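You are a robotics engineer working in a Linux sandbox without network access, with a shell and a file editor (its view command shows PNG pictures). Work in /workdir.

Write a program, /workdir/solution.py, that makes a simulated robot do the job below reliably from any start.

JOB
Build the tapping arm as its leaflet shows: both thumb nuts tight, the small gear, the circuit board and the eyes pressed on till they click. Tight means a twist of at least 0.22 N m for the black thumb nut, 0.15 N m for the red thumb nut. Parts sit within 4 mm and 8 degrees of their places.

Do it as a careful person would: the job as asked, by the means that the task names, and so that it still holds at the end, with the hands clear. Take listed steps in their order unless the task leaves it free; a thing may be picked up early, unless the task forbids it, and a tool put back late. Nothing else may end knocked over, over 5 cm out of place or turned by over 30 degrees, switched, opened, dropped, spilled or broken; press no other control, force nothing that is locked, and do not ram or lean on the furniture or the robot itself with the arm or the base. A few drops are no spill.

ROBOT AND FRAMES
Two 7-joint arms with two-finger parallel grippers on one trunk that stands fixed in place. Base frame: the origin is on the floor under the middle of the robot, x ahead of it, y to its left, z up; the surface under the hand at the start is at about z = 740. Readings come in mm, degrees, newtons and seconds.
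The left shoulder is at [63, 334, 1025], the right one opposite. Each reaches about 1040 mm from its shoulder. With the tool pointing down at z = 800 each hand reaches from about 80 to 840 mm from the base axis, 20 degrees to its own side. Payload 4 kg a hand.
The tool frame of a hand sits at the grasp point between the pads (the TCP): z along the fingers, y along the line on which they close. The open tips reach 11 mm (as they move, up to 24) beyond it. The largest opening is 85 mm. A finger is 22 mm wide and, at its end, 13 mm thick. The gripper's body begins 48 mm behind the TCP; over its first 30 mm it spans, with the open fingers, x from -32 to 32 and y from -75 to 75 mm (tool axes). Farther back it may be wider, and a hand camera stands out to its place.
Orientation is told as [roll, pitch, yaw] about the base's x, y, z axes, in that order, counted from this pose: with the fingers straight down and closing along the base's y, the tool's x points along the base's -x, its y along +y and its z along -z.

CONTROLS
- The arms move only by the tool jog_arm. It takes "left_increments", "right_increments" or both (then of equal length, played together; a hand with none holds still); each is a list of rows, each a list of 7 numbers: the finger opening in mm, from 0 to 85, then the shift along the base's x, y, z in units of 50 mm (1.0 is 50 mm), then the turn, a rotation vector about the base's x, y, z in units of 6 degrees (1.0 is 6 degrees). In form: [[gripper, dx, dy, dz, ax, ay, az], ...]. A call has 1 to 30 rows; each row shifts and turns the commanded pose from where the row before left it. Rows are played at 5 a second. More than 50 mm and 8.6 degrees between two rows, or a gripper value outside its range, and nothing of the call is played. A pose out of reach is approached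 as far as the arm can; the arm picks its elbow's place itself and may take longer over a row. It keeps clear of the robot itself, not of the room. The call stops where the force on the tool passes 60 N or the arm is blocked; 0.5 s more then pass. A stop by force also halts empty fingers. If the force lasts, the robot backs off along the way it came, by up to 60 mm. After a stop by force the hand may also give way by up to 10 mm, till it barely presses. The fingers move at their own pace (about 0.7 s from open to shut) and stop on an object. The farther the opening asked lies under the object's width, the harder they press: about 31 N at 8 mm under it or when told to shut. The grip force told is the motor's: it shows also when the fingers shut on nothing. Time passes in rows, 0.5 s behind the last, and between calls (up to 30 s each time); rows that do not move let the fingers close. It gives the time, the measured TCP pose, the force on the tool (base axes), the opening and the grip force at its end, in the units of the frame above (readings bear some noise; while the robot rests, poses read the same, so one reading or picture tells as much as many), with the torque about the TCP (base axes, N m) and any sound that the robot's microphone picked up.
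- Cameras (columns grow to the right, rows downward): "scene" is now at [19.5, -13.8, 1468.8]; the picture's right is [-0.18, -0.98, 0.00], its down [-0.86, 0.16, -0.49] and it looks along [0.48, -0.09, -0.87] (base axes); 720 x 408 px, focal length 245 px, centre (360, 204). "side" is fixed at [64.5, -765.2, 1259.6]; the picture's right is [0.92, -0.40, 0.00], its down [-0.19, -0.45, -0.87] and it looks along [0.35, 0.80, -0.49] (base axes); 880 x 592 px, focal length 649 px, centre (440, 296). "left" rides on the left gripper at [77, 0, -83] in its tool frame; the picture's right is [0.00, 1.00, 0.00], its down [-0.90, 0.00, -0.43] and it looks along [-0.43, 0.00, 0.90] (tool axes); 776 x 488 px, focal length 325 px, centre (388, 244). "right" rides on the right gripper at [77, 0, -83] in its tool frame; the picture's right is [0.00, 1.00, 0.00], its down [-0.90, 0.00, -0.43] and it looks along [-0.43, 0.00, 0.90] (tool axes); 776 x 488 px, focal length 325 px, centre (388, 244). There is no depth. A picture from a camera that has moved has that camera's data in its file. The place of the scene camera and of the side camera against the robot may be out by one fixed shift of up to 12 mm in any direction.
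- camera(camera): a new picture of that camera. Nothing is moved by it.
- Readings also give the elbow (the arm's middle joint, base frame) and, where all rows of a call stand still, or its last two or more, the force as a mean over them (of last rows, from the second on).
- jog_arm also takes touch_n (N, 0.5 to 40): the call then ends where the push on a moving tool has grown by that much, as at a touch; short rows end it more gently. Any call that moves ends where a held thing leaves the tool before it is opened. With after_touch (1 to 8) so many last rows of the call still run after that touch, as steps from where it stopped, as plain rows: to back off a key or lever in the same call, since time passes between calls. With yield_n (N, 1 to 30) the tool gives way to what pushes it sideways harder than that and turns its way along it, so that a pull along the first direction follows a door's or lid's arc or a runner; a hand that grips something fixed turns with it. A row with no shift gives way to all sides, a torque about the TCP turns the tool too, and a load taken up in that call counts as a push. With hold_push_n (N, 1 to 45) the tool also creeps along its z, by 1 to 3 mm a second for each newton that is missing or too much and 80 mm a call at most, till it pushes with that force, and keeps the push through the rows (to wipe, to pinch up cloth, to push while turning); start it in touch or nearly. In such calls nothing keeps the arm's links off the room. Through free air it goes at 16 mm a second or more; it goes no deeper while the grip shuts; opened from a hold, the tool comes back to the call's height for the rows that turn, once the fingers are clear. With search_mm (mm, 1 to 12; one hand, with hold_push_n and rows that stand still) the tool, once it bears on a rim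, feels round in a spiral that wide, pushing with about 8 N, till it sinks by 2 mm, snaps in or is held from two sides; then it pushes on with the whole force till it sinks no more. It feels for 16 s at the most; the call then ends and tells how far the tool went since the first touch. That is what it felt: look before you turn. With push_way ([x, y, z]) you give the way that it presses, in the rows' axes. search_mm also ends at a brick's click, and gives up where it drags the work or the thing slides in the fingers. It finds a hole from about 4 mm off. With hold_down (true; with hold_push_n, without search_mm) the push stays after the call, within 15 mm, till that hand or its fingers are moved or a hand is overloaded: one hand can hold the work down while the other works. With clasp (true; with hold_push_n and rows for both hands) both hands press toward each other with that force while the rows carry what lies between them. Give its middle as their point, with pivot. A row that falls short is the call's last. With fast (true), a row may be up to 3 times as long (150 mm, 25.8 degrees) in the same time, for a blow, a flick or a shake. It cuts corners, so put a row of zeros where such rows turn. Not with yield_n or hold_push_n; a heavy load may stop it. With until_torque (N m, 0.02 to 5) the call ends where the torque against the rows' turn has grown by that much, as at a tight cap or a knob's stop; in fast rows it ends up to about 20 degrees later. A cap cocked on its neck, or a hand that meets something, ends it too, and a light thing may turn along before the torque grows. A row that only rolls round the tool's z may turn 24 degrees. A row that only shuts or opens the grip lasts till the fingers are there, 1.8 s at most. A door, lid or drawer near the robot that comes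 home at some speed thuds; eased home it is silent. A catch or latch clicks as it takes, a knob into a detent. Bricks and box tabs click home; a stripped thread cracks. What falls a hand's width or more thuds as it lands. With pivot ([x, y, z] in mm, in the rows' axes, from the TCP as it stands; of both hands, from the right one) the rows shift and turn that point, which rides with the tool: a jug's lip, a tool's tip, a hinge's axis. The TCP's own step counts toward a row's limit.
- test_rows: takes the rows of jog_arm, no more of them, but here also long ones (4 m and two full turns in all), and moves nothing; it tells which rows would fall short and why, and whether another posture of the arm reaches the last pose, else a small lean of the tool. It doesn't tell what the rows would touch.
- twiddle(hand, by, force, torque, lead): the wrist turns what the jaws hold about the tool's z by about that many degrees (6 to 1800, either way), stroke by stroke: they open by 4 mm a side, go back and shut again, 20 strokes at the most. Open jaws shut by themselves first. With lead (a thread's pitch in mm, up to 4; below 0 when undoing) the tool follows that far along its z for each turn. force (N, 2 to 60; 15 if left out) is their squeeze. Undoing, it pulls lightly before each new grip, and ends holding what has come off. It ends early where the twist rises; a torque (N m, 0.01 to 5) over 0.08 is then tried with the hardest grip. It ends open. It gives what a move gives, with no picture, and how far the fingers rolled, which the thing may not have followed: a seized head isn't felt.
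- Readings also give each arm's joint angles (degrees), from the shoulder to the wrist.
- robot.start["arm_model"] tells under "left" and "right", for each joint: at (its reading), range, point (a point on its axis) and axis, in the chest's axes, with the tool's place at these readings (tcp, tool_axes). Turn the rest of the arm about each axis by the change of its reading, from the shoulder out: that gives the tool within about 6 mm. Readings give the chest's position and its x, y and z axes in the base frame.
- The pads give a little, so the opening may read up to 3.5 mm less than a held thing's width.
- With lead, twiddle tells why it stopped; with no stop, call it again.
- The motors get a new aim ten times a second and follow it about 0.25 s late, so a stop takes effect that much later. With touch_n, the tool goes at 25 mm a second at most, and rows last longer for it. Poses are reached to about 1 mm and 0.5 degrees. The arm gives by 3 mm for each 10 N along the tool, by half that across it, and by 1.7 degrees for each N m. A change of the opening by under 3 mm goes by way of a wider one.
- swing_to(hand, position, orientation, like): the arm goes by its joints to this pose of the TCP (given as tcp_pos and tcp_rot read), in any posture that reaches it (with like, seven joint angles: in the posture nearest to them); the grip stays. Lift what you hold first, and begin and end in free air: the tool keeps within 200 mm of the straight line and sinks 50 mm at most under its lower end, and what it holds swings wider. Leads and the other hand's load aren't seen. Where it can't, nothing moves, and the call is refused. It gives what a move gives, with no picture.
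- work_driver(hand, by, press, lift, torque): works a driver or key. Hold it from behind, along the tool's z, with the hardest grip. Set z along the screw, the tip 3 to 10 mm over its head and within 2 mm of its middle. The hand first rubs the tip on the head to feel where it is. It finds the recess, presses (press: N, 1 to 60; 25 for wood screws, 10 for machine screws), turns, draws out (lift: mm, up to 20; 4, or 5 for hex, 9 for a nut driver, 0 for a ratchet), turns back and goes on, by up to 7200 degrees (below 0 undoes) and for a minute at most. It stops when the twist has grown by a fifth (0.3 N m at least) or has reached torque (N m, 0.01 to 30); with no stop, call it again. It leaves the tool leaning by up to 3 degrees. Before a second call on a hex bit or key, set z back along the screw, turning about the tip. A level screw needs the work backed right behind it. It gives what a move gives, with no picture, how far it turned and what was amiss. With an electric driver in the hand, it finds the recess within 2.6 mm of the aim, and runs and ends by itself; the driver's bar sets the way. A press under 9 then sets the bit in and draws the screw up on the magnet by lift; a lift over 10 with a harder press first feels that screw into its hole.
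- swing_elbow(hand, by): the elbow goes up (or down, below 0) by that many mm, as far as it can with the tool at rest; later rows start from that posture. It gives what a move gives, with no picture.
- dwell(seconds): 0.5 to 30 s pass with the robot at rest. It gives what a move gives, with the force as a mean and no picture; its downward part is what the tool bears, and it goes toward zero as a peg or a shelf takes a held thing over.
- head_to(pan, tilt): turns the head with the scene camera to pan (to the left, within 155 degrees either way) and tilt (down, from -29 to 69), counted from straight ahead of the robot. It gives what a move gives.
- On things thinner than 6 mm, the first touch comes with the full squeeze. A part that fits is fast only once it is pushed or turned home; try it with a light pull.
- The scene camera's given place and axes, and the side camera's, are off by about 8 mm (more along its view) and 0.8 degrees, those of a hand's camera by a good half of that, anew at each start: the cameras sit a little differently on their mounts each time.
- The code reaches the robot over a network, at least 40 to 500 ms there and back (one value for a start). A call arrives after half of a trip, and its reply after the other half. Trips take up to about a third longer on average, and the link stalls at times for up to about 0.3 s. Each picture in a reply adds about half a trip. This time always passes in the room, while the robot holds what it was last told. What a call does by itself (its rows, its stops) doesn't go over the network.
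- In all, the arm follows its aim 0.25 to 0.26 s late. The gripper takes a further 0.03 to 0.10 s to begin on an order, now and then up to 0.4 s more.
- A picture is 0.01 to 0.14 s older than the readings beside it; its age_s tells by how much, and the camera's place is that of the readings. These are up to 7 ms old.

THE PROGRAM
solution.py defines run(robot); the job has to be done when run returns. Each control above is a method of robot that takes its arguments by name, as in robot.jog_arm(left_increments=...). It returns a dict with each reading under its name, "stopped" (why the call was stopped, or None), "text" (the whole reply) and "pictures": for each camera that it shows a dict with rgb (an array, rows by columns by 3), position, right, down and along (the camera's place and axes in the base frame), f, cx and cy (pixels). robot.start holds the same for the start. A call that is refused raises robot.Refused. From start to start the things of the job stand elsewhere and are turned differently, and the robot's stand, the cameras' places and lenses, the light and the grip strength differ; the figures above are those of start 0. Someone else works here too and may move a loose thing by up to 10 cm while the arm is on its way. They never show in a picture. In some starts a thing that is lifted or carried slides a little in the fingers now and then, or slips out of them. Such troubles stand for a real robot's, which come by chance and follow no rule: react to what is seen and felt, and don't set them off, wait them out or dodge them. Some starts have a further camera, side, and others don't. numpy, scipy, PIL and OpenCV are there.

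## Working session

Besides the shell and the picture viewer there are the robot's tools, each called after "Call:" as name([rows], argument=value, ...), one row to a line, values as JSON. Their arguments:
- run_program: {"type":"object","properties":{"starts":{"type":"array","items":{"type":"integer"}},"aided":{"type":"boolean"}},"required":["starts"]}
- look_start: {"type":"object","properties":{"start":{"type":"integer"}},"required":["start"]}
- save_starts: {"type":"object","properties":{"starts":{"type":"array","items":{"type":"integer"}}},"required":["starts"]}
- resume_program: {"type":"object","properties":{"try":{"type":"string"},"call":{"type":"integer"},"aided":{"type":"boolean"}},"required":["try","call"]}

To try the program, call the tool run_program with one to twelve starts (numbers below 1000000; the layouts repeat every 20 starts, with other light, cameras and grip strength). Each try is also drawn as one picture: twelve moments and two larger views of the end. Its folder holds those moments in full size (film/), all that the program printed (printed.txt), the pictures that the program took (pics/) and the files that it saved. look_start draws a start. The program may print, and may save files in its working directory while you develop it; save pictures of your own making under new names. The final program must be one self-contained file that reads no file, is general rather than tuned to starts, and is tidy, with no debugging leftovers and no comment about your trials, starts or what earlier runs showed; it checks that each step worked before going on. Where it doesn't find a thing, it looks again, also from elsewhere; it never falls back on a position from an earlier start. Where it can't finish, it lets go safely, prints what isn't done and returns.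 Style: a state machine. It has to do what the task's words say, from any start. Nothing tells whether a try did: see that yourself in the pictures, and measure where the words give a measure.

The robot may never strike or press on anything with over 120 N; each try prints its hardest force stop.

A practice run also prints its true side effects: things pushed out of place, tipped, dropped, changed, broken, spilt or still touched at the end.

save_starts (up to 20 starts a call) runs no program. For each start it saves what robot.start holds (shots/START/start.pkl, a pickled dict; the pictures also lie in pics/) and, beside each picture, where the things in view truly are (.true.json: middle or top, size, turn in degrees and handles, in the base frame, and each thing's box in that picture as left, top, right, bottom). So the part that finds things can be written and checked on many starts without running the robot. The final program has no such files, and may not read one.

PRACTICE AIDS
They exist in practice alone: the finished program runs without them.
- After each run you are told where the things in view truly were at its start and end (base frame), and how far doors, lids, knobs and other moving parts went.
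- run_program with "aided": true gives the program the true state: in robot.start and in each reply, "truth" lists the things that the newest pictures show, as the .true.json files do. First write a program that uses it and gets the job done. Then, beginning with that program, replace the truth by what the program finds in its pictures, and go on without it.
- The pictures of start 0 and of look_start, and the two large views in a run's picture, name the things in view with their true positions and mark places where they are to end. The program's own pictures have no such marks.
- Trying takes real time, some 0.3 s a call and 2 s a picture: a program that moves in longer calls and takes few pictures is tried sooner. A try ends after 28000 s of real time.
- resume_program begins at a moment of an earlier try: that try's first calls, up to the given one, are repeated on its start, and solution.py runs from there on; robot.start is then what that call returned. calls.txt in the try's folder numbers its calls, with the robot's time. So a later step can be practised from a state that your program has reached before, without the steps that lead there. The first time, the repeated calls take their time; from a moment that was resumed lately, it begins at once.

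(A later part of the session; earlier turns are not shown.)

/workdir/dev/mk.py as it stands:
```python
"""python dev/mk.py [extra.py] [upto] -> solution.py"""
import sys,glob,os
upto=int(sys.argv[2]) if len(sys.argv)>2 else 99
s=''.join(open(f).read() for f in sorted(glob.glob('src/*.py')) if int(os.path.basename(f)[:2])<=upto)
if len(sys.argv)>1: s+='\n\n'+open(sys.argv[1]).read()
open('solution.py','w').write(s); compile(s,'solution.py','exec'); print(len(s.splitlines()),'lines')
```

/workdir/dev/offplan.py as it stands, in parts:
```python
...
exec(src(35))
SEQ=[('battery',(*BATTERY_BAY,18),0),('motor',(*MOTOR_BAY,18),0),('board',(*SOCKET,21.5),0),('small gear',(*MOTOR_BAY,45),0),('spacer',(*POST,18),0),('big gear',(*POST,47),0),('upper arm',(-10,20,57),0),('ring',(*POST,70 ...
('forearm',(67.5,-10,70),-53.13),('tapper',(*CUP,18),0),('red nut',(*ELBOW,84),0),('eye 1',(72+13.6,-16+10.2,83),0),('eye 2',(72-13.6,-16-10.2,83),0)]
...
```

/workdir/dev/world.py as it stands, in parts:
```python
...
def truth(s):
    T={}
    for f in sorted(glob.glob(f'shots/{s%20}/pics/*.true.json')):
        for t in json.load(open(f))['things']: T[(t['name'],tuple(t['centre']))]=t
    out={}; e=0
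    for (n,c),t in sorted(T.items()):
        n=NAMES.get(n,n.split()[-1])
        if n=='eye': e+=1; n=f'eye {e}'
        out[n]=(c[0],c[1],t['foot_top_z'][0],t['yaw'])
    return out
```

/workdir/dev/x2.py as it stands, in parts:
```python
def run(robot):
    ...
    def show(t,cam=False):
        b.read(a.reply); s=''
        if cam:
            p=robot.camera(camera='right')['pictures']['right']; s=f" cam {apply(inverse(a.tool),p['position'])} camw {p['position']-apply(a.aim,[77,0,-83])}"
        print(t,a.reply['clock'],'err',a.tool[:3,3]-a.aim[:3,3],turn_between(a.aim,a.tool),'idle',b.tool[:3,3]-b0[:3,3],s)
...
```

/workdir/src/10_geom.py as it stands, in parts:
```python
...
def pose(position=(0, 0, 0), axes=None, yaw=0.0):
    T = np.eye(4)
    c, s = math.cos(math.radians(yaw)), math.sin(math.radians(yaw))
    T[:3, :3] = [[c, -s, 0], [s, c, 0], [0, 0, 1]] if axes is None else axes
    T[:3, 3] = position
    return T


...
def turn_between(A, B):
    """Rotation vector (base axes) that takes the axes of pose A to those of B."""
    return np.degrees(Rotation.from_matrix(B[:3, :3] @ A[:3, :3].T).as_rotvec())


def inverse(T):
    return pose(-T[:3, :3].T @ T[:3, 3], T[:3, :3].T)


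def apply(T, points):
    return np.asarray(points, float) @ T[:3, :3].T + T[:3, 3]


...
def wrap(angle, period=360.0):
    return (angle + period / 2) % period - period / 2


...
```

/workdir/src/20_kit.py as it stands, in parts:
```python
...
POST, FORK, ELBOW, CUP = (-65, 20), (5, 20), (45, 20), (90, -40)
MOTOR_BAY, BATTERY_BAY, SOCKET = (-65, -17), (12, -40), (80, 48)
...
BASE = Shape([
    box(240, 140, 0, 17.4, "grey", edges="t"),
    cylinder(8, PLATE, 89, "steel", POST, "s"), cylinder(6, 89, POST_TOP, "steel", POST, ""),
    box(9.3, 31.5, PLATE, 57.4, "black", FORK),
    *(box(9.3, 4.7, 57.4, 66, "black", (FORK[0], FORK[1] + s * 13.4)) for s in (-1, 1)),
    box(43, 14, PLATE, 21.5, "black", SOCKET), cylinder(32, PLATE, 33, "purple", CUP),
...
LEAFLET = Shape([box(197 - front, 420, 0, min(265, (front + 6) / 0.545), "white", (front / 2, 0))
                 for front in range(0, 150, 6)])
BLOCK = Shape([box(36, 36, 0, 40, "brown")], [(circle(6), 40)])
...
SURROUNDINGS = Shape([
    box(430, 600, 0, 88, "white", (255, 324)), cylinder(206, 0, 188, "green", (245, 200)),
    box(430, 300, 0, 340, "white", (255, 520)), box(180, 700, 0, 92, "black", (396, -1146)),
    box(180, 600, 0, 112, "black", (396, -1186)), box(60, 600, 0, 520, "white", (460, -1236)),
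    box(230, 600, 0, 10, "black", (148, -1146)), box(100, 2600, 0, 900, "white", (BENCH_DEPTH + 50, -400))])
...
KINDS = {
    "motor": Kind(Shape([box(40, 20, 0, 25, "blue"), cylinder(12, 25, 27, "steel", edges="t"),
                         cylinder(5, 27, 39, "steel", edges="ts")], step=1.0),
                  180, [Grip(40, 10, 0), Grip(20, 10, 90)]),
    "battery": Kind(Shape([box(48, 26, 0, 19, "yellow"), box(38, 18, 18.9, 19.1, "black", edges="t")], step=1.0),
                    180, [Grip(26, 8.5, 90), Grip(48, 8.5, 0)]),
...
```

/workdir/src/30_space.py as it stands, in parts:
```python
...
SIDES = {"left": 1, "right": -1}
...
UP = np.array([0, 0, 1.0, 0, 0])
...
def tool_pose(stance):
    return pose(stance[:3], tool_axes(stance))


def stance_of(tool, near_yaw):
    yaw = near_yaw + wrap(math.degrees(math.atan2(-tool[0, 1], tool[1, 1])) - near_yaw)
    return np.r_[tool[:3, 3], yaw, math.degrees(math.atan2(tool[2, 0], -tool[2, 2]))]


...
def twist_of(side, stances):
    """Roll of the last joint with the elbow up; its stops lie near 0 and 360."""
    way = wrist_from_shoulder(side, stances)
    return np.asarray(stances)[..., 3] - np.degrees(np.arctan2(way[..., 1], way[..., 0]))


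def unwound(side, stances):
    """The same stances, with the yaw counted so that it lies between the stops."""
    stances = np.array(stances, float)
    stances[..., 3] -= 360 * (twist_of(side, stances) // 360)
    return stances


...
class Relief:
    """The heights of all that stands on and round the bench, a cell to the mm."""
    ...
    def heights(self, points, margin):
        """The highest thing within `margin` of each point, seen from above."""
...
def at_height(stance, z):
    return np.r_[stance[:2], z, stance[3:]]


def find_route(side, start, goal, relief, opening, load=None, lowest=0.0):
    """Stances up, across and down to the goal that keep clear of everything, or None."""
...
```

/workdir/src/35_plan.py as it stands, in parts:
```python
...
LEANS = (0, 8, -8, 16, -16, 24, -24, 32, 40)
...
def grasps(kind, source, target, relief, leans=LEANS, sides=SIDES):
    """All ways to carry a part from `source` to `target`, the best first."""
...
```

Call:
run_program(starts=[13], aided=true)

```text
start 13: the program ran to its end; ended at 124 s after 54 calls; force stops 0; side effects: none; picture: runs/007_start13/film.png
truly, at the start (base frame, mm): arm base middle [542.0, 16.0, 786.0], turned -86.0 degrees; blue motor middle [430.0, 191.0, 759.0], turned -93.0 degrees; yellow battery middle [588.0, 289.0, 749.0], turned 108.0 degrees; orange spacer middle [608.0, 234.0, 754.0], turned -9.0 degrees; big white gear middle [490.0, 273.0, 745.0], turned -110.0 degrees; teal upper arm middle [652.0, -350.0, 759.0], turned 170.0 degrees; brass ring middle [384.0, 128.0, 744.0], turned 52.0 degrees; white forearm middle [421.0, -203.0, 750.0], turned -108.0 degrees; purple tapper middle [505.0, -340.0, 790.0], turned -90.0 degrees; small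 red gear middle [396.0, 245.0, 746.0], turned 126.0 degrees; green circuit board middle [408.0, 46.0, 746.0], turned 116.0 degrees; black thumb nut middle [469.0, -441.0, 747.0], turned -61.0 degrees; red thumb nut middle [513.0, -283.0, 746.0], turned -168.0 degrees; googly eye middle [716.0, -281.0, 747.0], turned -36.0 degrees; googly eye middle [565.0, -180.0, 747.0], turned -7.0 degrees; leaflet middle [742.0, -10.0, 873.0], turned -90.0 degrees
truly, at the end (base frame, mm): arm base middle [542.0, 16.0, 786.0], turned -86.0 degrees; blue motor middle [430.0, 191.0, 759.0], turned -93.0 degrees; yellow battery middle [588.0, 289.0, 749.0], turned 108.0 degrees; orange spacer middle [608.0, 234.0, 754.0], turned -9.0 degrees; big white gear middle [490.0, 273.0, 745.0], turned -110.0 degrees; teal upper arm middle [652.0, -350.0, 759.0], turned 170.0 degrees; brass ring middle [384.0, 128.0, 744.0], turned 52.0 degrees; white forearm middle [421.0, -203.0, 750.0], turned -108.0 degrees; purple tapper middle [505.0, -340.0, 790.0], turned -90.0 degrees; small red gear middle [396.0, 245.0, 746.0], turned 126.0 degrees; green circuit board middle [408.0, 46.0, 746.0], turned 116.0 degrees; black thumb nut middle [469.0, -441.0, 747.0], turned -61.0 degrees; red thumb nut middle [513.0, -283.0, 746.0], turned -168.0 degrees; googly eye middle [716.0, -281.0, 747.0], turned -36.0 degrees; googly eye middle [565.0, -180.0, 747.0], turned -7.0 degrees; blue lead middle [477.0, -505.0, 743.0]
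.7 -1.7]
yaw 44.3 err [ 0.4 -0.2 -0.1] [0.  0.1 0. ] idle [0. 0. 0.] 
yaw 49.0 err [-0.3  0.1 -0.8] [0.1 0.1 0. ] idle [0. 0. 0.]  cam [ 76.4   0.5 -82.8] camw [ 0.5 -0.4 -0.9]
yaw 54.3 err [-0.3  0.  -0.4] [ 0.1  0.2 -0.2] idle [0. 0. 0.] 
yaw 59.0 err [ 0.1  0.1 -1. ] [-0.1 -0.1 -0.1] idle [ 0.  -0.1  0. ]  cam [ 76.5   0.6 -82.6] camw [ 0.8 -0.1 -1.5]
tiny 60.8 err [-0.3  0.2 -0.9] [-0.1 -0.1 -0.2] idle [0. 0. 0.] 
tiny 61.9 err [-0.7  0.2 -1. ] [-0.1 -0.1 -0.2] idle [0. 0. 0.] 
tiny 63.0 err [ 0.  -0.1 -1. ] [-0.1 -0.1 -0.2] idle [0. 0. 0.] 
tiny 64.1 err [-0.8  0.1 -0.9] [-0.1 -0.1 -0.2] idle [0. 0. 0.] 
tiny 65.2 err [-0.3 -0.2 -1. ] [-0.1 -0.1 -0.2] idle [0. 0. 0.] 
tiny 66.3 err [-0.7 -0.2 -1. ] [-0.1 -0.1 -0.2] idle [0. 0. 0.] 
tiny 67.4 err [-0.3 -0.3 -0.9] [-0.1 -0.1 -0.2] idle [0. 0. 0.] 
tiny 68.5 err [-0.7 -0.3 -0.9] [-0.1 -0.1 -0.2] idle [0. 0. 0.] 
touchmode 70.4 err [ 0.   0.3 -1.3] [-0.1 -0.1 -0.2] idle [0. 0. 0.] 
touchmode 72.1 err [ 0.   0.5 -0.6] [-0.1 -0.1 -0.2] idle [0. 0. 0.] 
touchmode 73.8 err [-0.2  0.7 -0.9] [-0.1 -0.1 -0.2] idle [0. 0. 0.] 
touchmode 75.5 err [ 0.2  0.2 -0.6] [-0.1 -0.1 -0.2] idle [0. 0. 0.] 
adopt 76.6 err [ 0.1 -0.2 -0.5] [-0.   0.3  0.3] idle [0. 0. 0.]  cam [ 76.4   0.1 -83. ] camw [ 0.5 -0.9 -0.4]
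adopt 78.3 err [-0.3 -0.1  0.5] [-0.1 -0.1 -0.2] idle [-0.1  0.   0. ]  cam [ 76.2   0.5 -83.1] camw [ 0.5 -0.5  0.5]
adopt 80.0 err [-0.2 -0.4 -0.5] [-0.1 -0.1 -0.2] idle [0. 0. 0.]  cam [ 76.6   0.4 -83.1] camw [ 0.3 -0.5 -0.5]
dwell20 101.6 err [-0.2 -0.4 -0.5] [-0.1 -0.1 -0.2] idle [0. 0. 0.]  cam [ 76.6   0.4 -83.2] camw [ 0.3 -0.5 -0.4]
dwell20 123.1 err [-0.2 -0.4 -0.5] [-0.1 -0.1 -0.2] idle [0. 0. 0.]  cam [ 76.6   0.4 -83.2] camw [ 0.3 -0.5 -0.4]
clock: 123.1
left_tcp_pos: [468.6, 275.4, 1082.2]
left_tcp_rot: [0.0, 0.0, 0.0]
left_ft_force: [-0.1, 0.1, 0.0]
left_mean force: [0.05, 0.07, -0.02]
left_torque: [0.04, 0.02, 0.01]
left_width: 85.2
left_finger_force: 0.0
left_joint angles: [-26.0, 19.7, -47.9, 82.6, 14.5, 84.1, 158.3]
left_elbow: [180.4, 394.7, 1423.7]
right_tcp_pos: [449.8, -250.4, 899.5]
right_tcp_rot: [0.1, -0.1, -70.2]
right_ft_force: [-0.5, -0.2, -0.7]
right_mean force: [0.03, 0.0, 0.0]
right_torque: [-0.02, 0.05, -0.01]
right_width: 84.9
right_finger_force: 0.0
right_joint angles: [-9.9, 25.4, -29.3, 107.7, 15.9, 50.7, 82.7]
right_elbow: [232.0, -365.8, 1406.6]
chest position: [0.1, 0.1, 1024.7]
chest axes: [[1.0, 0.0, 0.0], [0.0, 1.0, 0.0], [0.0, 0.0, 1.0]]
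head pan, tilt: [-10.1, 55.3]
```

```bash
cd /workdir; head -22 runs/007_start13/printed.txt | cut -c1-160
```

```text
go 4.6 err [-1.3  0.7 -1.4] [ 0.  -0.1 -0. ] idle [0. 0. 0.]  cam [ 76.6   0.2 -83.5] camw [-1.1  0.3 -0.9]
dwell 7.2 err [-1.4  0.6 -0.9] [ 0.1 -0.2 -0.1] idle [0. 0. 0.]  cam [ 76.6   0.4 -83.1] camw [-1.1  0.3 -0.8]
dwell 9.7 err [-1.4  0.6 -0.9] [ 0.1 -0.2 -0.1] idle [0. 0. 0.]  cam [ 76.6   0.4 -83.1] camw [-1.1  0.3 -0.8]
dwell 12.4 err [-1.4  0.6 -0.9] [ 0.1 -0.2 -0.1] idle [0. 0. 0.]  cam [ 76.6   0.4 -83.1] camw [-1.1  0.3 -0.8]
still 14.1 err [-1.4  0.6 -0.9] [ 0.1 -0.2 -0.1] idle [0. 0. 0.] 
still 15.2 err [-1.4  0.6 -0.9] [ 0.1 -0.2 -0.1] idle [0. 0. 0.]  cam [ 76.6   0.4 -83.1] camw [-1.1  0.3 -0.8]
still 16.9 err [-1.4  0.6 -0.9] [ 0.1 -0.2 -0.1] idle [0. 0. 0.] 
still 18.0 err [-1.4  0.6 -0.9] [ 0.1 -0.2 -0.1] idle [0. 0. 0.]  cam [ 76.6   0.4 -83.1] camw [-1.1  0.3 -0.8]
updown 20.7 err [-1.7  0.2  0.5] [ 0.1 -0.2 -0.1] idle [0. 0. 0.] 
updown 22.9 err [-0.5  0.8 -1.3] [ 0.  -0.1 -0. ] idle [0. 0. 0.]  cam [ 76.3   0.2 -82.9] camw [-0.2  0.1 -1.4]
updown 25.5 err [ 0.1  0.8 -0.4] [ 0.1 -0.2 -0. ] idle [0. 0. 0.] 
updown 27.6 err [-0.9  0.5 -1.6] [ 0.  -0.1 -0. ] idle [0. 0. 0.]  cam [ 76.4   0.2 -83.2] camw [-0.7 -0.1 -1.4]
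side 30.8 err [-0.3  0.6 -2.3] [-0.1 -0.1 -0.1] idle [0. 0. 0.] 
side 33.3 err [-0.8  0.  -0.3] [ 0.1 -0.2 -0.1] idle [ 0.  -0.1  0. ]  cam [ 76.7   0.7 -82.7] camw [-0.2 -0.1 -0.6]
side 36.5 err [ 0.1 -0.9 -2.2] [-0.1 -0.1 -0.1] idle [0. 0. 0.] 
side 39.0 err [ 1.2 -1.1 -1.9] [ 0.2 -0.2 -0.1] idle [ 0.  -0.1  0. ]  cam [ 76.5   0.3 -83.1] camw [ 1.5 -1.7 -1.7]
yaw 44.3 err [ 0.4 -0.2 -0.1] [0.  0.1 0. ] idle [0. 0. 0.] 
yaw 49.0 err [-0.3  0.1 -0.8] [0.1 0.1 0. ] idle [0. 0. 0.]  cam [ 76.4   0.5 -82.8] camw [ 0.5 -0.4 -0.9]
yaw 54.3 err [-0.3  0.  -0.4] [ 0.1  0.2 -0.2] idle [0. 0. 0.] 
yaw 59.0 err [ 0.1  0.1 -1. ] [-0.1 -0.1 -0.1] idle [ 0.  -0.1  0. ]  cam [ 76.5   0.6 -82.6] camw [ 0.8 -0.1 -1.5]
tiny 60.8 err [-0.3  0.2 -0.9] [-0.1 -0.1 -0.2] idle [0. 0. 0.] 
tiny 61.9 err [-0.7  0.2 -1. ] [-0.1 -0.1 -0.2] idle [0. 0. 0.] 
```

```bash
cd /workdir; cat > src/40_arm.py <<'E'


# --------------------------------------------------------------------------
# Moving an arm
# --------------------------------------------------------------------------

class Arm:
    """One arm. Every move starts from the measured pose, so no error builds up."""

    def __init__(self, link, side):
        self.link, self.side = link, side
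        self.opening = min(85.0, self.width)

    def reading(self, name):
        return self.link.readings[f"{self.side}_{name}"]

    @property
    def width(self):
        return self.reading("width")

    @property
    def tool(self):
        axes = Rotation.from_euler("xyz", self.reading("tcp_rot"), degrees=True).as_matrix()
        return pose(self.reading("tcp_pos"), axes * [-1, 1, -1])

    @property
    def stance(self):
        stance = stance_of(self.tool, 0.0)
        twist = 180 - SIDES[self.side] * self.reading("joint angles")[6]
        return stance_of(self.tool, stance[3] + twist - twist_of(self.side, stance))

    def rows(self, stances, pace):
        """Rows along straight legs through the stances; long legs ease in and out."""
        rows, aim, start = [], self.tool, self.stance
        for end in stances:
            goal = tool_pose(end)
            angle = max(np.hypot(*(end - start)[3:]), np.linalg.norm(turn_between(aim, goal)))
            count = max(1, math.ceil(np.linalg.norm(goal[:3, 3] - aim[:3, 3]) / pace), math.ceil(angle / 7.8))
            eased = pace > 15 and count > 1
            shares = np.cumsum([0.3, 0.7] + [1] * (count - 1) + [0.7, 0.3] if eased else [1] * count)
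            for share in shares / shares[-1]:
                ahead = tool_pose(start + (end - start) * share)
                rows.append([self.opening, *(ahead[:3, 3] - aim[:3, 3]) / 50, *turn_between(aim, ahead) / 6])
                aim = ahead
            start = end
        return rows

    def play(self, rows, **options):
        """Plays the rows; tells why they stopped, if they did."""
        for k in range(0, len(rows), 30):
            chunk = [[float(value) for value in row] for row in rows[k:k + 30]]
            stopped = self.link.call("jog_arm", **{f"{self.side}_increments": chunk}, **options)["stopped"]
            if stopped:
                return stopped
        return None

    def still(self, count=1):
        return [[self.opening, 0, 0, 0, 0, 0, 0]] * count

    def move(self, *stances, opening=None, pace=40.0, rest=0, **options):
        if opening is not None:
            self.opening = float(np.clip(opening, 0, 85))
        return self.play(self.rows(stances, pace) + self.still(rest), **options)

    def shift(self, by, pace=20.0, **options):
        """A plain shift that leaves the hand's turn alone."""
        count = max(1, math.ceil(np.linalg.norm(by) / pace))
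        return self.play([[self.opening, *np.divide(by, 50 * count), 0, 0, 0]] * count, **options)

    def home_in(self, stance, tolerance=0.4, tries=4, **options):
        """Repeats a small move until the hand stands right, seen from above."""
        for _ in range(tries):
            stopped = self.move(stance, pace=8, **options)
            if stopped or np.hypot(*(self.stance - stance)[:2]) < tolerance:
                return stopped
        return None

    def set_jaws(self, opening):
        self.opening = float(np.clip(opening, 0, 85))
        self.play(self.still(2))

    def push(self, newtons, rows=5, **options):
        return self.play(self.still(rows), hold_push_n=newtons, push_way=[0, 0, -1], **options)


class Link:
    """The robot, its newest readings, and whether anything has clicked."""

    def __init__(self, robot):
        self.robot, self.readings, self.clicks = robot, dict(robot.start), 0

    def call(self, control, **arguments):
        reply = getattr(self.robot, control)(**arguments)
        self.readings.update(reply)
        return reply
E
cat > dev/x1.py <<'E'
import pickle
NAMES={'arm base':'base','blue motor':'motor','yellow battery':'battery','orange spacer':'spacer','big white gear':'big gear','teal upper arm':'upper arm','brass ring':'ring','white forearm':'forearm','purple tapper':'tapper','small red gear':'small gear','green circuit board':'board','black thumb nut':'black nut','red thumb nut':'red nut','googly eye':'eye'}
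_c=Link.call
def call(self,control,**k):
    r=_c(self,control,**k)
    x={k:v for k,v in r.items() if not k.startswith(('left_','right_','chest','head','clock','text','truth','pictures','taken')) and v and not str(v).startswith('stopped in row')}
    if x: print('      >>',control,x)
    return r
Link.call=call
def run(robot):
    np.set_printoptions(precision=1,suppress=True,linewidth=200)
    def tr(L):
        P={};e=0
        for t in L:
            n=NAMES.get(t['name'],t['name'].split()[-1])
            if n=='eye': e+=1; n=f'eye {e}'
            P[n]=pose((*t['centre'][:2],t['foot_top_z'][0]),yaw=t['yaw'])
        return P
    P=tr(robot.start['truth']); L=Link(robot)
    A={s:Arm(L,s) for s in SIDES}
    def show(a,t,z=0): print(t,L.readings['clock'],a.stance-z,'F',np.array(a.reading('ft_force')),'w',a.width)
    park={'left':unwound('left',[260,620,1080,100,0]),'right':unwound('right',[260,-620,1080,-100,0])}
    for s,a in A.items():
        a.move(at_height(a.stance,1120))
        g=unwound(s,[430,SIDES[s]*330,1120,SIDES[s]*70,0])
        L.call('swing_to',hand=s,position=list(g[:3]),orientation=[0,0,float(wrap(g[3]))],like=[0,10,0,80,0,90,110])
        a.move(park[s])
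    SEQ=[('battery',(*BATTERY_BAY,18),0),('motor',(*MOTOR_BAY,18),0),('board',(*SOCKET,18),0),('small gear',(*MOTOR_BAY,45),0),('spacer',(*POST,18),0),('big gear',(*POST,47),0),('upper arm',(-10,20,57),0),('ring',(*POST,70),0),('black nut',(*POST,79),0),
    ('forearm',(67.5,-10,70),-53.13),('tapper',(*CUP,18),0),('red nut',(*ELBOW,84),0),('eye 1',(72+13.6,-16+10.2,83),0),('eye 2',(72-13.6,-16-10.2,83),0)]
    Tx,Ty=P['tapper'][:2,3]; K=lambda n:KINDS[n.rstrip(' 12')]
    lf=P.get('leaflet',pose((Tx+237,Ty+330,740),yaw=-90))
    last=None
    def pic(a,name):
        r=robot.camera(camera=a.side); pickle.dump(dict(pic=r['pictures'][a.side],tool=a.tool,width=a.width,truth=r.get('truth')),open(name.replace(' ','_')+'.pkl','wb'))
        return r['truth']
    for n,at,yw in SEQ:
        print('=====',n)
        fixed=[(SURROUNDINGS,pose((Tx-150,Ty+710,740))),(BASE,P['base']),(LEAFLET,lf@pose(yaw=90)),(BLOCK,pose((Tx,Ty,740)))]
        tgt=P['base']@pose(at,yaw=yw)
        if n=='forearm': tgt=P['upper arm']@pose((55,0,13),yaw=-53.13)@pose((37.5,0,0))
        if n=='tapper': tgt=P['forearm']@pose((37.5,0,0)); tgt[2,3]=758
        if n=='red nut': tgt=P['upper arm']@pose((55,0,27))
        if 'eye' in n: tgt=P['forearm']@pose((7.5,17 if '1' in n else -17,13))
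        others=fixed+[(K(m).shape,P[m]) for m,_,_ in SEQ if m!=n]; R=Relief(others)
        G=grasps(K(n),P[n],tgt,R,leans=(0,) if 'nut' in n else LEANS)
        if not G: print('no grasp'); continue
        g=G[0]; a=A[g.side]; full=Relief(others+[(K(n).shape,P[n])])
        if last and last is not a: last.move(*find_route(last.side,last.stance,park[last.side],full,last.opening))
        last=a; op=g.grip.width+12
        a.move(*find_route(a.side,a.stance,g.pick+55*UP,full,op),opening=op,rest=1); pic(a,n+'_hover')
        a.move(g.pick+12*UP); a.home_in(g.pick+6*UP); a.move(g.pick,pace=3,touch_n=5); show(a,'down',g.pick)
        a.set_jaws(0)
        hold=inverse(tool_pose(g.pick))@P[n]; load=apply(hold,K(n).shape.corners)
        top=R.heights(apply(tool_pose(g.place),load),1.5).max(); over=g.place+(top-tgt[2,3]+10)*UP
        a.move(g.pick+55*UP)
        a.move(*find_route(a.side,a.stance,over,R,g.grip.width,load),rest=1); pic(a,n+'_over')
        a.home_in(over-5*UP)
        a.shift([0,0,g.place[2]-3-a.stance[2]],pace=2,touch_n=4); show(a,'touch',g.place)
        if a.stance[2]-g.place[2]>(2.5 if 'nut' not in n else 10) and n not in('board','small gear','eye 1','eye 2'):
            a.push(8,search_mm=4); show(a,'search',g.place)
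            a.shift([0,0,g.place[2]-3-a.stance[2]],pace=2,touch_n=6); show(a,'touch',g.place)
        if n in('board','small gear','eye 1','eye 2'):
            for f in (8,14,20,26,32,38):
                a.push(f,yield_n=3); show(a,f'push {f}',g.place)
                if 'click' in L.readings['text']: break
        if 'nut' in n:
            a.push(5); show(a,'push',g.place)
            L.call('twiddle',hand=a.side,by=1800,torque=0.3 if 'black' in n else 0.2,lead=1.5); show(a,'twiddled',g.place)
        a.set_jaws(g.grip.width+8); a.shift([0,0,over[2]+30-a.stance[2]]); t=pic(a,n+'_after'); Q=tr(t); P[n]=tgt
        print('  truth',[(x['name'],x['centre'],x['foot_top_z'],x['yaw'],x['tilt']) for x in t if NAMES.get(x['name']) in (n.rstrip(' 12'),'base')],tgt[:3,3])
        for m in ('base','upper arm','forearm'):
            if m in Q: P[m]=Q[m]
    a.move(*find_route(a.side,a.stance,park[a.side],R,a.opening))
    print()
    print('.'*3000)
E
sed -i "s/print('.'\*3000)/print(('.'*0))/" dev/x1.py; python dev/mk.py dev/x1.py 40
```

```text
683 lines
```

Call:
run_program(starts=[13], aided=true)

```text
start 13: the program crashed; ended at 393 s after 183 calls; force stops 0; side effects: none; picture: runs/008_start13/film.png
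truly, at the start (base frame, mm): arm base middle [542.0, 16.0, 786.0], turned -86.0 degrees; blue motor middle [430.0, 191.0, 759.0], turned -93.0 degrees; yellow battery middle [588.0, 289.0, 749.0], turned 108.0 degrees; orange spacer middle [608.0, 234.0, 754.0], turned -9.0 degrees; big white gear middle [490.0, 273.0, 745.0], turned -110.0 degrees; teal upper arm middle [652.0, -350.0, 759.0], turned 170.0 degrees; brass ring middle [384.0, 128.0, 744.0], turned 52.0 degrees; white forearm middle [421.0, -203.0, 750.0], turned -108.0 degrees; purple tapper middle [505.0, -340.0, 790.0], turned -90.0 degrees; small red gear middle [396.0, 245.0, 746.0], turned 126.0 degrees; green circuit board middle [408.0, 46.0, 746.0], turned 116.0 degrees; black thumb nut middle [469.0, -441.0, 747.0], turned -61.0 degrees; red thumb nut middle [513.0, -283.0, 746.0], turned -168.0 degrees; googly eye middle [716.0, -281.0, 747.0], turned -36.0 degrees; googly eye middle [565.0, -180.0, 747.0], turned -7.0 degrees; leaflet middle [742.0, -10.0, 873.0], turned -90.0 degrees
truly, at the end (base frame, mm): arm base middle [541.0, 16.0, 786.0], turned -86.0 degrees; blue motor middle [519.0, 81.0, 777.0], turned -86.0 degrees; yellow battery middle [502.0, 2.0, 767.0], turned 94.0 degrees; orange spacer middle [556.0, 82.0, 772.0], turned -18.0 degrees; big white gear middle [556.0, 82.0, 792.0], turned -116.0 degrees; teal upper arm middle [560.0, 28.0, 816.0], turned -86.0 degrees; brass ring middle [556.0, 82.0, 815.0], turned 40.0 degrees; white forearm middle [421.0, -203.0, 750.0], turned -108.0 degrees; purple tapper middle [505.0, -340.0, 790.0], turned -90.0 degrees; small red gear middle [519.0, 81.0, 794.0], turned 124.0 degrees; green circuit board middle [593.0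, -60.0, 764.0], turned 94.0 degrees; black thumb nut middle [557.0, 83.0, 832.0], turned -106.0 degrees; red thumb nut middle [513.0, -283.0, 746.0], turned -168.0 degrees; googly eye middle [716.0, -281.0, 747.0], turned -36.0 degrees; googly eye middle [565.0, -180.0, 747.0], turned -7.0 degrees; leaflet middle [742.0, -10.0, 873.0], turned -90.0 degrees
 truth [('arm base', [541.0, 16.0, 786.0], [740.0, 831.0], -86.0, 0), ('brass ring', [556.0, 82.0, 815.0], [811.0, 820.0], 40.0, 0)] [556.4  82.2 810. ]
===== black nut
      >> jog_arm {"left joints allow a turn about the tool's z of": [40.0, -310.0]}
      >> jog_arm {"right joints allow a turn about the tool's z of": [160.0, -310.0]}
      >> jog_arm {"right joints allow a turn about the tool's z of": [160.0, -310.0]}
      >> jog_arm {"right joints allow a turn about the tool's z of": [160.0, -310.0]}
      >> jog_arm {"right joints allow a turn about the tool's z of": [160.0, -310.0]}
      >> jog_arm {"right joints allow a turn about the tool's z of": [160.0, -310.0]}
      >> jog_arm {"right joints allow a turn about the tool's z of": [160.0, -310.0]}
down 313.0 [ 0.3 -0.9 -0.3  0.3 -0. ] F [-0.1 -0.2 -0.3] w 45.7
      >> jog_arm {"right joints allow a turn about the tool's z of": [160.0, -310.0]}
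      >> jog_arm {"right joints allow a turn about the tool's z of": [160.0, -310.0]}
      >> jog_arm {"right joints allow a turn about the tool's z of": [70.0, -320.0]}
      >> jog_arm {"right joints allow a turn about the tool's z of": [70.0, -320.0]}
      >> jog_arm {"right joints allow a turn about the tool's z of": [70.0, -320.0]}
touch 326.6 [ 0.2  1.9 -3.4  0.4 -0.4] F [-4.7 -4.4 22.1] w 33.8
      >> jog_arm {"right joints allow a turn about the tool's z of": [70.0, -320.0]}
push 328.6 [ 0.2  1.9 -3.6  0.3 -0.3] F [ 1.1 -0.7  4.9] w 33.8
      >> twiddle {'fingers rolled': 770.0, 'strokes': 5}
twiddled 389.4 [  0.4   0.6  -6.2 -49.2   0.1] F [0.8 0.5 0.4] w 50.3
      >> jog_arm {"right joints allow a turn about the tool's z of": [20.0, -360.0]}
      >> jog_arm {"right joints allow a turn about the tool's z of": [20.0, -360.0]}
  truth [('arm base', [541.0, 16.0, 786.0], [740.0, 831.0], -86.0, 0), ('black thumb nut', [557.0, 83.0, 832.0], [825.0, 839.0], -106.0, 0)] [556.4  82.2 819. ]
===== forearm
Traceback (most recent call last):
  File "solution.py", line 658, in run
    a.move(*find_route(a.side,a.stance,g.pick+55*UP,full,op),opening=op,rest=1); pic(a,n+'_hover')
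    ~~~~~~^^^^^^^^^^^^^^^^^^^^^^^^^^^^^^^^^^^^^^^^^^^^^^^^^^^^^^^^^^^^^^^^^^^^^
TypeError: <run_path>.Arm.move() argument after * must be an iterable, not NoneType
```

```bash
cd /workdir; sed -n '1,/===== forearm/p' runs/008_start13/printed.txt | cut -c1-420
```

```text
      >> jog_arm {"left joints allow a turn about the tool's z of": [50.0, -350.0]}
      >> jog_arm {"left joints allow a turn about the tool's z of": [30.0, -320.0]}
      >> jog_arm {"right joints allow a turn about the tool's z of": [350.0, -50.0]}
      >> jog_arm {"right joints allow a turn about the tool's z of": [320.0, -30.0]}
===== battery
      >> jog_arm {"left joints allow a turn about the tool's z of": [240.0, -200.0]}
      >> jog_arm {"left joints allow a turn about the tool's z of": [240.0, -200.0]}
      >> jog_arm {"left joints allow a turn about the tool's z of": [240.0, -200.0]}
      >> jog_arm {"left joints allow a turn about the tool's z of": [240.0, -200.0]}
      >> jog_arm {"left joints allow a turn about the tool's z of": [240.0, -200.0]}
      >> jog_arm {"left joints allow a turn about the tool's z of": [240.0, -200.0]}
      >> jog_arm {"left joints allow a turn about the tool's z of": [240.0, -200.0]}
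down 30.9 [-0.7  0.  -1.1  0.1  0.3] F [ 0.6  0.8 -0.7] w 60.7
      >> jog_arm {"left joints allow a turn about the tool's z of": [240.0, -200.0]}
      >> jog_arm {"left joints allow a turn about the tool's z of": [240.0, -200.0]}
      >> jog_arm {"left joints allow a turn about the tool's z of": [260.0, -180.0]}
      >> jog_arm {"left joints allow a turn about the tool's z of": [250.0, -180.0]}
      >> jog_arm {"left joints allow a turn about the tool's z of": [250.0, -180.0]}
      >> jog_arm {"left joints allow a turn about the tool's z of": [260.0, -180.0]}
      >> jog_arm {"left joints allow a turn about the tool's z of": [260.0, -180.0]}
      >> jog_arm {"left joints allow a turn about the tool's z of": [260.0, -180.0], 'stopped in row 8 (left hand)': "the force on the tool changed by as much as was asked; the commanded pose now lies on the row's line, as far along as the tool got"}
touch 46.7 [ 0.6  0.5 -0.4  0.2  0.1] F [-0.5 -0.2  0.7] w 48.1
      >> jog_arm {"left joints allow a turn about the tool's z of": [260.0, -180.0]}
      >> jog_arm {"left joints allow a turn about the tool's z of": [250.0, -170.0]}
  truth [('arm base', [542.0, 16.0, 786.0], [740.0, 831.0], -86.0, 0), ('yellow battery', [504.0, 1.0, 767.0], [758.0, 777.0], 94.0, 0)] [502.9   1.2 758. ]
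===== motor
      >> jog_arm {"left joints allow a turn about the tool's z of": [260.0, -220.0]}
      >> jog_arm {"left joints allow a turn about the tool's z of": [260.0, -230.0]}
      >> jog_arm {"left joints allow a turn about the tool's z of": [260.0, -230.0]}
      >> jog_arm {"left joints allow a turn about the tool's z of": [260.0, -230.0]}
      >> jog_arm {"left joints allow a turn about the tool's z of": [260.0, -230.0]}
      >> jog_arm {"left joints allow a turn about the tool's z of": [260.0, -230.0]}
      >> jog_arm {"left joints allow a turn about the tool's z of": [260.0, -230.0]}
down 62.9 [-0.5  0.2 -0.4  0.1 -0.4] F [-0.8 -0.9  0. ] w 52.0
      >> jog_arm {"left joints allow a turn about the tool's z of": [260.0, -230.0]}
      >> jog_arm {"left joints allow a turn about the tool's z of": [260.0, -220.0]}
      >> jog_arm {"left joints allow a turn about the tool's z of": [260.0, -190.0]}
      >> jog_arm {"left joints allow a turn about the tool's z of": [260.0, -190.0]}
      >> jog_arm {"left joints allow a turn about the tool's z of": [260.0, -190.0], 'stopped in row 8 (left hand)': "the force on the tool changed by as much as was asked; the commanded pose now lies on the row's line, as far along as the tool got"}
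touch 73.8 [ 0.2 -0.4  0.1 -0.1  0.1] F [-0.5 -0.6  1.3] w 40.1
      >> jog_arm {"left joints allow a turn about the tool's z of": [260.0, -190.0]}
      >> jog_arm {"left joints allow a turn about the tool's z of": [260.0, -190.0]}
  truth [('arm base', [542.0, 16.0, 786.0], [740.0, 831.0], -86.0, 0), ('blue motor', [521.0, 79.0, 777.0], [758.0, 797.0], -86.0, 0)] [520.5  79.7 758. ]
===== board
      >> jog_arm {"left joints allow a turn about the tool's z of": [210.0, -260.0]}
      >> jog_arm {"left joints allow a turn about the tool's z of": [210.0, -260.0]}
      >> jog_arm {"left joints allow a turn about the tool's z of": [210.0, -260.0]}
      >> jog_arm {"left joints allow a turn about the tool's z of": [210.0, -260.0]}
      >> jog_arm {"left joints allow a turn about the tool's z of": [210.0, -260.0]}
      >> jog_arm {"left joints allow a turn about the tool's z of": [210.0, -260.0]}
down 89.5 [-0.5  0.1 -0.2  0.1 -0.2] F [0.5 0.7 0. ] w 37.7
      >> jog_arm {"left joints allow a turn about the tool's z of": [210.0, -260.0]}
      >> jog_arm {"left joints allow a turn about the tool's z of": [210.0, -260.0]}
      >> jog_arm {"left joints allow a turn about the tool's z of": [140.0, -250.0]}
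      >> jog_arm {"left joints allow a turn about the tool's z of": [140.0, -250.0]}
      >> jog_arm {"left joints allow a turn about the tool's z of": [140.0, -250.0]}
      >> jog_arm {"left joints allow a turn about the tool's z of": [140.0, -250.0]}
      >> jog_arm {"left joints allow a turn about the tool's z of": [140.0, -250.0]}
      >> jog_arm {"left joints allow a turn about the tool's z of": [140.0, -250.0], 'heard': 'snap'}
touch 105.0 [-0.8  0.2 -0.1 -0.1 -0.1] F [-1.5  0.7  3.1] w 25.9
      >> jog_arm {"left joints allow a turn about the tool's z of": [140.0, -250.0]}
push 8 106.8 [-0.8  0.2 -0.1 -0.1 -0.1] F [-2.4  1.3  7.8] w 25.9
      >> jog_arm {"left joints allow a turn about the tool's z of": [140.0, -250.0]}
push 14 108.7 [-0.9  0.3 -0.1 -0.1  0.2] F [-3.   3.1 13.6] w 25.9
      >> jog_arm {"left joints allow a turn about the tool's z of": [140.0, -250.0]}
push 20 110.7 [-1.   0.4 -0.2 -0.1  0.5] F [-1.7  1.9 19.3] w 25.9
      >> jog_arm {"left joints allow a turn about the tool's z of": [140.0, -250.0]}
push 26 112.6 [-1.1  0.5 -0.4 -0.1  0.9] F [-1.7  1.1 24.9] w 25.9
      >> jog_arm {"left joints allow a turn about the tool's z of": [150.0, -250.0]}
push 32 114.5 [-1.2  0.6 -0.6 -0.1  1.2] F [-2.1  2.  30.3] w 25.9
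      >> jog_arm {"left joints allow a turn about the tool's z of": [150.0, -250.0]}
push 38 116.5 [-1.3  0.5 -1.5 -0.1  1.4] F [-3.1  3.1 37.6] w 25.9
      >> jog_arm {"left joints allow a turn about the tool's z of": [140.0, -250.0]}
      >> jog_arm {"left joints allow a turn about the tool's z of": [140.0, -250.0]}
  truth [('arm base', [541.0, 16.0, 786.0], [740.0, 831.0], -86.0, 0), ('green circuit board', [593.0, -61.0, 764.0], [758.0, 771.0], 94.0, 0)] [595.5 -60.5 758. ]
===== small gear
      >> jog_arm {"left joints allow a turn about the tool's z of": [250.0, -240.0]}
      >> jog_arm {"left joints allow a turn about the tool's z of": [250.0, -240.0]}
      >> jog_arm {"left joints allow a turn about the tool's z of": [250.0, -240.0]}
      >> jog_arm {"left joints allow a turn about the tool's z of": [250.0, -240.0]}
down 132.7 [-1.6  0.5  0.2 -0.4 -0. ] F [-0.1  0.1 -0.4] w 33.2
      >> jog_arm {"left joints allow a turn about the tool's z of": [250.0, -240.0]}
      >> jog_arm {"left joints allow a turn about the tool's z of": [250.0, -240.0]}
      >> jog_arm {"left joints allow a turn about the tool's z of": [240.0, -200.0]}
      >> jog_arm {"left joints allow a turn about the tool's z of": [240.0, -200.0]}
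      >> jog_arm {"left joints allow a turn about the tool's z of": [240.0, -200.0]}
      >> jog_arm {"left joints allow a turn about the tool's z of": [240.0, -200.0]}
      >> jog_arm {"left joints allow a turn about the tool's z of": [240.0, -200.0]}
      >> jog_arm {"left joints allow a turn about the tool's z of": [240.0, -200.0]}
touch 146.1 [-0.7  1.4 -1.2 -0.  -0.4] F [ 0.9 -4.3  4.5] w 20.3
      >> jog_arm {"left joints allow a turn about the tool's z of": [240.0, -200.0]}
push 8 148.0 [-0.3  1.2 -1.6 -0.  -0.4] F [ 0.2 -3.1  7.8] w 20.3
      >> jog_arm {"left joints allow a turn about the tool's z of": [240.0, -200.0]}
push 14 149.9 [ 0.3  1.3 -1.8 -0.  -0.2] F [ 0.6 -1.5 12.8] w 20.3
      >> jog_arm {"left joints allow a turn about the tool's z of": [240.0, -200.0], 'heard': 'snap'}
push 20 151.8 [-0.3  0.7 -3.5 -0.  -0.3] F [-3.2  0.  19. ] w 20.3
      >> jog_arm {"left joints allow a turn about the tool's z of": [240.0, -200.0]}
push 26 153.7 [-0.9  0.9 -4.3  0.  -0. ] F [-2.7  0.8 25. ] w 20.3
      >> jog_arm {"left joints allow a turn about the tool's z of": [240.0, -200.0]}
push 32 155.7 [-0.9  0.9 -4.4  0.  -0. ] F [-3.2 -0.4 31.5] w 20.3
      >> jog_arm {"left joints allow a turn about the tool's z of": [240.0, -200.0]}
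push 38 157.6 [-1.   0.9 -4.3  0.   0.2] F [-2.7  0.4 38.3] w 20.3
      >> jog_arm {"left joints allow a turn about the tool's z of": [240.0, -200.0], 'heard': 'pop'}
      >> jog_arm {"left joints allow a turn about the tool's z of": [240.0, -200.0]}
  truth [('arm base', [541.0, 16.0, 786.0], [740.0, 831.0], -86.0, 0), ('small red gear', [519.0, 81.0, 794.0], [787.0, 800.0], 124.0, 0)] [519.5  79.7 785. ]
===== spacer
      >> jog_arm {"left joints allow a turn about the tool's z of": [230.0, -200.0]}
      >> jog_arm {"left joints allow a turn about the tool's z of": [230.0, -200.0]}
      >> jog_arm {"left joints allow a turn about the tool's z of": [230.0, -200.0]}
      >> jog_arm {"left joints allow a turn about the tool's z of": [230.0, -200.0]}
      >> jog_arm {"left joints allow a turn about the tool's z of": [230.0, -200.0]}
      >> jog_arm {"left joints allow a turn about the tool's z of": [230.0, -200.0]}
      >> jog_arm {"left joints allow a turn about the tool's z of": [230.0, -200.0]}
down 174.0 [-0.4  0.9 -0.5  0.   0. ] F [0.2 0.2 0. ] w 32.3
      >> jog_arm {"left joints allow a turn about the tool's z of": [230.0, -200.0]}
      >> jog_arm {"left joints allow a turn about the tool's z of": [230.0, -200.0]}
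      >> jog_arm {"left joints allow a turn about the tool's z of": [240.0, -180.0]}
      >> jog_arm {"left joints allow a turn about the tool's z of": [240.0, -190.0]}
      >> jog_arm {"left joints allow a turn about the tool's z of": [240.0, -190.0]}
      >> jog_arm {"left joints allow a turn about the tool's z of": [240.0, -190.0], 'stopped in row 5 (left hand)': "the force on the tool changed by as much as was asked; the commanded pose now lies on the row's line, as far along as the tool got"}
touch 187.2 [-0.   0.1  0.3  0.1  0.1] F [0.7 0.2 0. ] w 19.4
      >> jog_arm {"left joints allow a turn about the tool's z of": [240.0, -190.0]}
      >> jog_arm {"left joints allow a turn about the tool's z of": [240.0, -180.0]}
  truth [('arm base', [541.0, 16.0, 786.0], [740.0, 831.0], -86.0, 0), ('orange spacer', [556.0, 82.0, 772.0], [758.0, 787.0], -18.0, 0)] [556.4  82.2 758. ]
===== big gear
      >> jog_arm {"left joints allow a turn about the tool's z of": [270.0, -200.0]}
      >> jog_arm {"left joints allow a turn about the tool's z of": [270.0, -200.0]}
      >> jog_arm {"left joints allow a turn about the tool's z of": [270.0, -200.0]}
      >> jog_arm {"left joints allow a turn about the tool's z of": [270.0, -200.0]}
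      >> jog_arm {"left joints allow a turn about the tool's z of": [270.0, -200.0]}
      >> jog_arm {"left joints allow a turn about the tool's z of": [270.0, -200.0]}
      >> jog_arm {"left joints allow a turn about the tool's z of": [270.0, -200.0]}
down 203.3 [ 0.2  0.3  0.3 -0.3  0.1] F [ 0.  -0.6  0.5] w 62.5
      >> jog_arm {"left joints allow a turn about the tool's z of": [270.0, -200.0]}
      >> jog_arm {"left joints allow a turn about the tool's z of": [270.0, -200.0]}
      >> jog_arm {"left joints allow a turn about the tool's z of": [260.0, -170.0]}
      >> jog_arm {"left joints allow a turn about the tool's z of": [260.0, -170.0]}
      >> jog_arm {"left joints allow a turn about the tool's z of": [260.0, -170.0]}
      >> jog_arm {"left joints allow a turn about the tool's z of": [260.0, -170.0]}
      >> jog_arm {"left joints allow a turn about the tool's z of": [260.0, -170.0]}
      >> jog_arm {"left joints allow a turn about the tool's z of": [260.0, -170.0]}
touch 218.4 [ 0.6  0.2 -2.3 -0.2  0.1] F [5.2 1.3 1.5] w 48.9
      >> jog_arm {"left joints allow a turn about the tool's z of": [260.0, -170.0]}
      >> jog_arm {"left joints allow a turn about the tool's z of": [260.0, -170.0]}
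  truth [('arm base', [541.0, 16.0, 786.0], [740.0, 831.0], -86.0, 0), ('big white gear', [556.0, 82.0, 792.0], [787.0, 797.0], -116.0, 0)] [556.4  82.2 787. ]
===== upper arm
      >> jog_arm {"left joints allow a turn about the tool's z of": [40.0, -310.0]}
      >> jog_arm {"right joints allow a turn about the tool's z of": [220.0, -230.0]}
      >> jog_arm {"right joints allow a turn about the tool's z of": [220.0, -230.0]}
      >> jog_arm {"right joints allow a turn about the tool's z of": [220.0, -230.0]}
      >> jog_arm {"right joints allow a turn about the tool's z of": [220.0, -230.0]}
      >> jog_arm {"right joints allow a turn about the tool's z of": [220.0, -230.0]}
down 239.2 [ 0.3 -0.1  0.1  0.   0. ] F [-0.5 -0.3  0.2] w 32.2
      >> jog_arm {"right joints allow a turn about the tool's z of": [220.0, -230.0]}
      >> jog_arm {"right joints allow a turn about the tool's z of": [220.0, -230.0]}
      >> jog_arm {"right joints allow a turn about the tool's z of": [280.0, -150.0]}
      >> jog_arm {"right joints allow a turn about the tool's z of": [280.0, -150.0]}
      >> jog_arm {"right joints allow a turn about the tool's z of": [280.0, -150.0]}
      >> jog_arm {"right joints allow a turn about the tool's z of": [280.0, -150.0], 'stopped in row 4 (right hand)': "the force on the tool changed by as much as was asked; the commanded pose now lies on the row's line, as far along as the tool got"}
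touch 254.3 [-0.1 -0.1  0.4  0.1  0.4] F [ 0.3 -0.8  0.8] w 20.0
      >> jog_arm {"right joints allow a turn about the tool's z of": [280.0, -150.0]}
      >> jog_arm {"right joints allow a turn about the tool's z of": [280.0, -150.0]}
  truth [('arm base', [541.0, 16.0, 786.0], [740.0, 831.0], -86.0, 0), ('teal upper arm', [560.0, 28.0, 816.0], [797.0, 835.0], -86.0, 0)] [560.3  27.4 797. ]
===== ring
      >> jog_arm {"right joints allow a turn about the tool's z of": [320.0, -30.0]}
      >> jog_arm {"left joints allow a turn about the tool's z of": [160.0, -320.0]}
      >> jog_arm {"left joints allow a turn about the tool's z of": [160.0, -320.0]}
      >> jog_arm {"left joints allow a turn about the tool's z of": [160.0, -320.0]}
      >> jog_arm {"left joints allow a turn about the tool's z of": [160.0, -320.0]}
      >> jog_arm {"left joints allow a turn about the tool's z of": [160.0, -320.0]}
      >> jog_arm {"left joints allow a turn about the tool's z of": [160.0, -320.0]}
      >> jog_arm {"left joints allow a turn about the tool's z of": [160.0, -320.0]}
down 279.1 [ 0.4 -0.2 -0.4 -0.2 -0.2] F [-0.2 -0.3 -0.6] w 36.3
      >> jog_arm {"left joints allow a turn about the tool's z of": [160.0, -320.0]}
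      >> jog_arm {"left joints allow a turn about the tool's z of": [160.0, -320.0]}
      >> jog_arm {"left joints allow a turn about the tool's z of": [120.0, -300.0]}
      >> jog_arm {"left joints allow a turn about the tool's z of": [120.0, -300.0]}
      >> jog_arm {"left joints allow a turn about the tool's z of": [120.0, -300.0], 'stopped in row 4 (left hand)': "the force on the tool changed by as much as was asked; the commanded pose now lies on the row's line, as far along as the tool got"}
touch 290.1 [-0.  -0.   0.8 -0.1 -0.2] F [-0.8  0.9  0.1] w 22.6
      >> jog_arm {"left joints allow a turn about the tool's z of": [120.0, -300.0]}
      >> jog_arm {"left joints allow a turn about the tool's z of": [120.0, -300.0]}
  truth [('arm base', [541.0, 16.0, 786.0], [740.0, 831.0], -86.0, 0), ('brass ring', [556.0, 82.0, 815.0], [811.0, 820.0], 40.0, 0)] [556.4  82.2 810. ]
===== black nut
      >> jog_arm {"left joints allow a turn about the tool's z of": [40.0, -310.0]}
      >> jog_arm {"right joints allow a turn about the tool's z of": [160.0, -310.0]}
      >> jog_arm {"right joints allow a turn about the tool's z of": [160.0, -310.0]}
      >> jog_arm {"right joints allow a turn about the tool's z of": [160.0, -310.0]}
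      >> jog_arm {"right joints allow a turn about the tool's z of": [160.0, -310.0]}
      >> jog_arm {"right joints allow a turn about the tool's z of": [160.0, -310.0]}
      >> jog_arm {"right joints allow a turn about the tool's z of": [160.0, -310.0]}
down 313.0 [ 0.3 -0.9 -0.3  0.3 -0. ] F [-0.1 -0.2 -0.3] w 45.7
      >> jog_arm {"right joints allow a turn about the tool's z of": [160.0, -310.0]}
      >> jog_arm {"right joints allow a turn about the tool's z of": [160.0, -310.0]}
      >> jog_arm {"right joints allow a turn about the tool's z of": [70.0, -320.0]}
      >> jog_arm {"right joints allow a turn about the tool's z of": [70.0, -320.0]}
      >> jog_arm {"right joints allow a turn about the tool's z of": [70.0, -320.0]}
touch 326.6 [ 0.2  1.9 -3.4  0.4 -0.4] F [-4.7 -4.4 22.1] w 33.8
      >> jog_arm {"right joints allow a turn about the tool's z of": [70.0, -320.0]}
push 328.6 [ 0.2  1.9 -3.6  0.3 -0.3] F [ 1.1 -0.7  4.9] w 33.8
      >> twiddle {'fingers rolled': 770.0, 'strokes': 5}
twiddled 389.4 [  0.4   0.6  -6.2 -49.2   0.1] F [0.8 0.5 0.4] w 50.3
      >> jog_arm {"right joints allow a turn about the tool's z of": [20.0, -360.0]}
      >> jog_arm {"right joints allow a turn about the tool's z of": [20.0, -360.0]}
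  truth [('arm base', [541.0, 16.0, 786.0], [740.0, 831.0], -86.0, 0), ('black thumb nut', [557.0, 83.0, 832.0], [825.0, 839.0], -106.0, 0)] [556.4  82.2 819. ]
===== forearm
```

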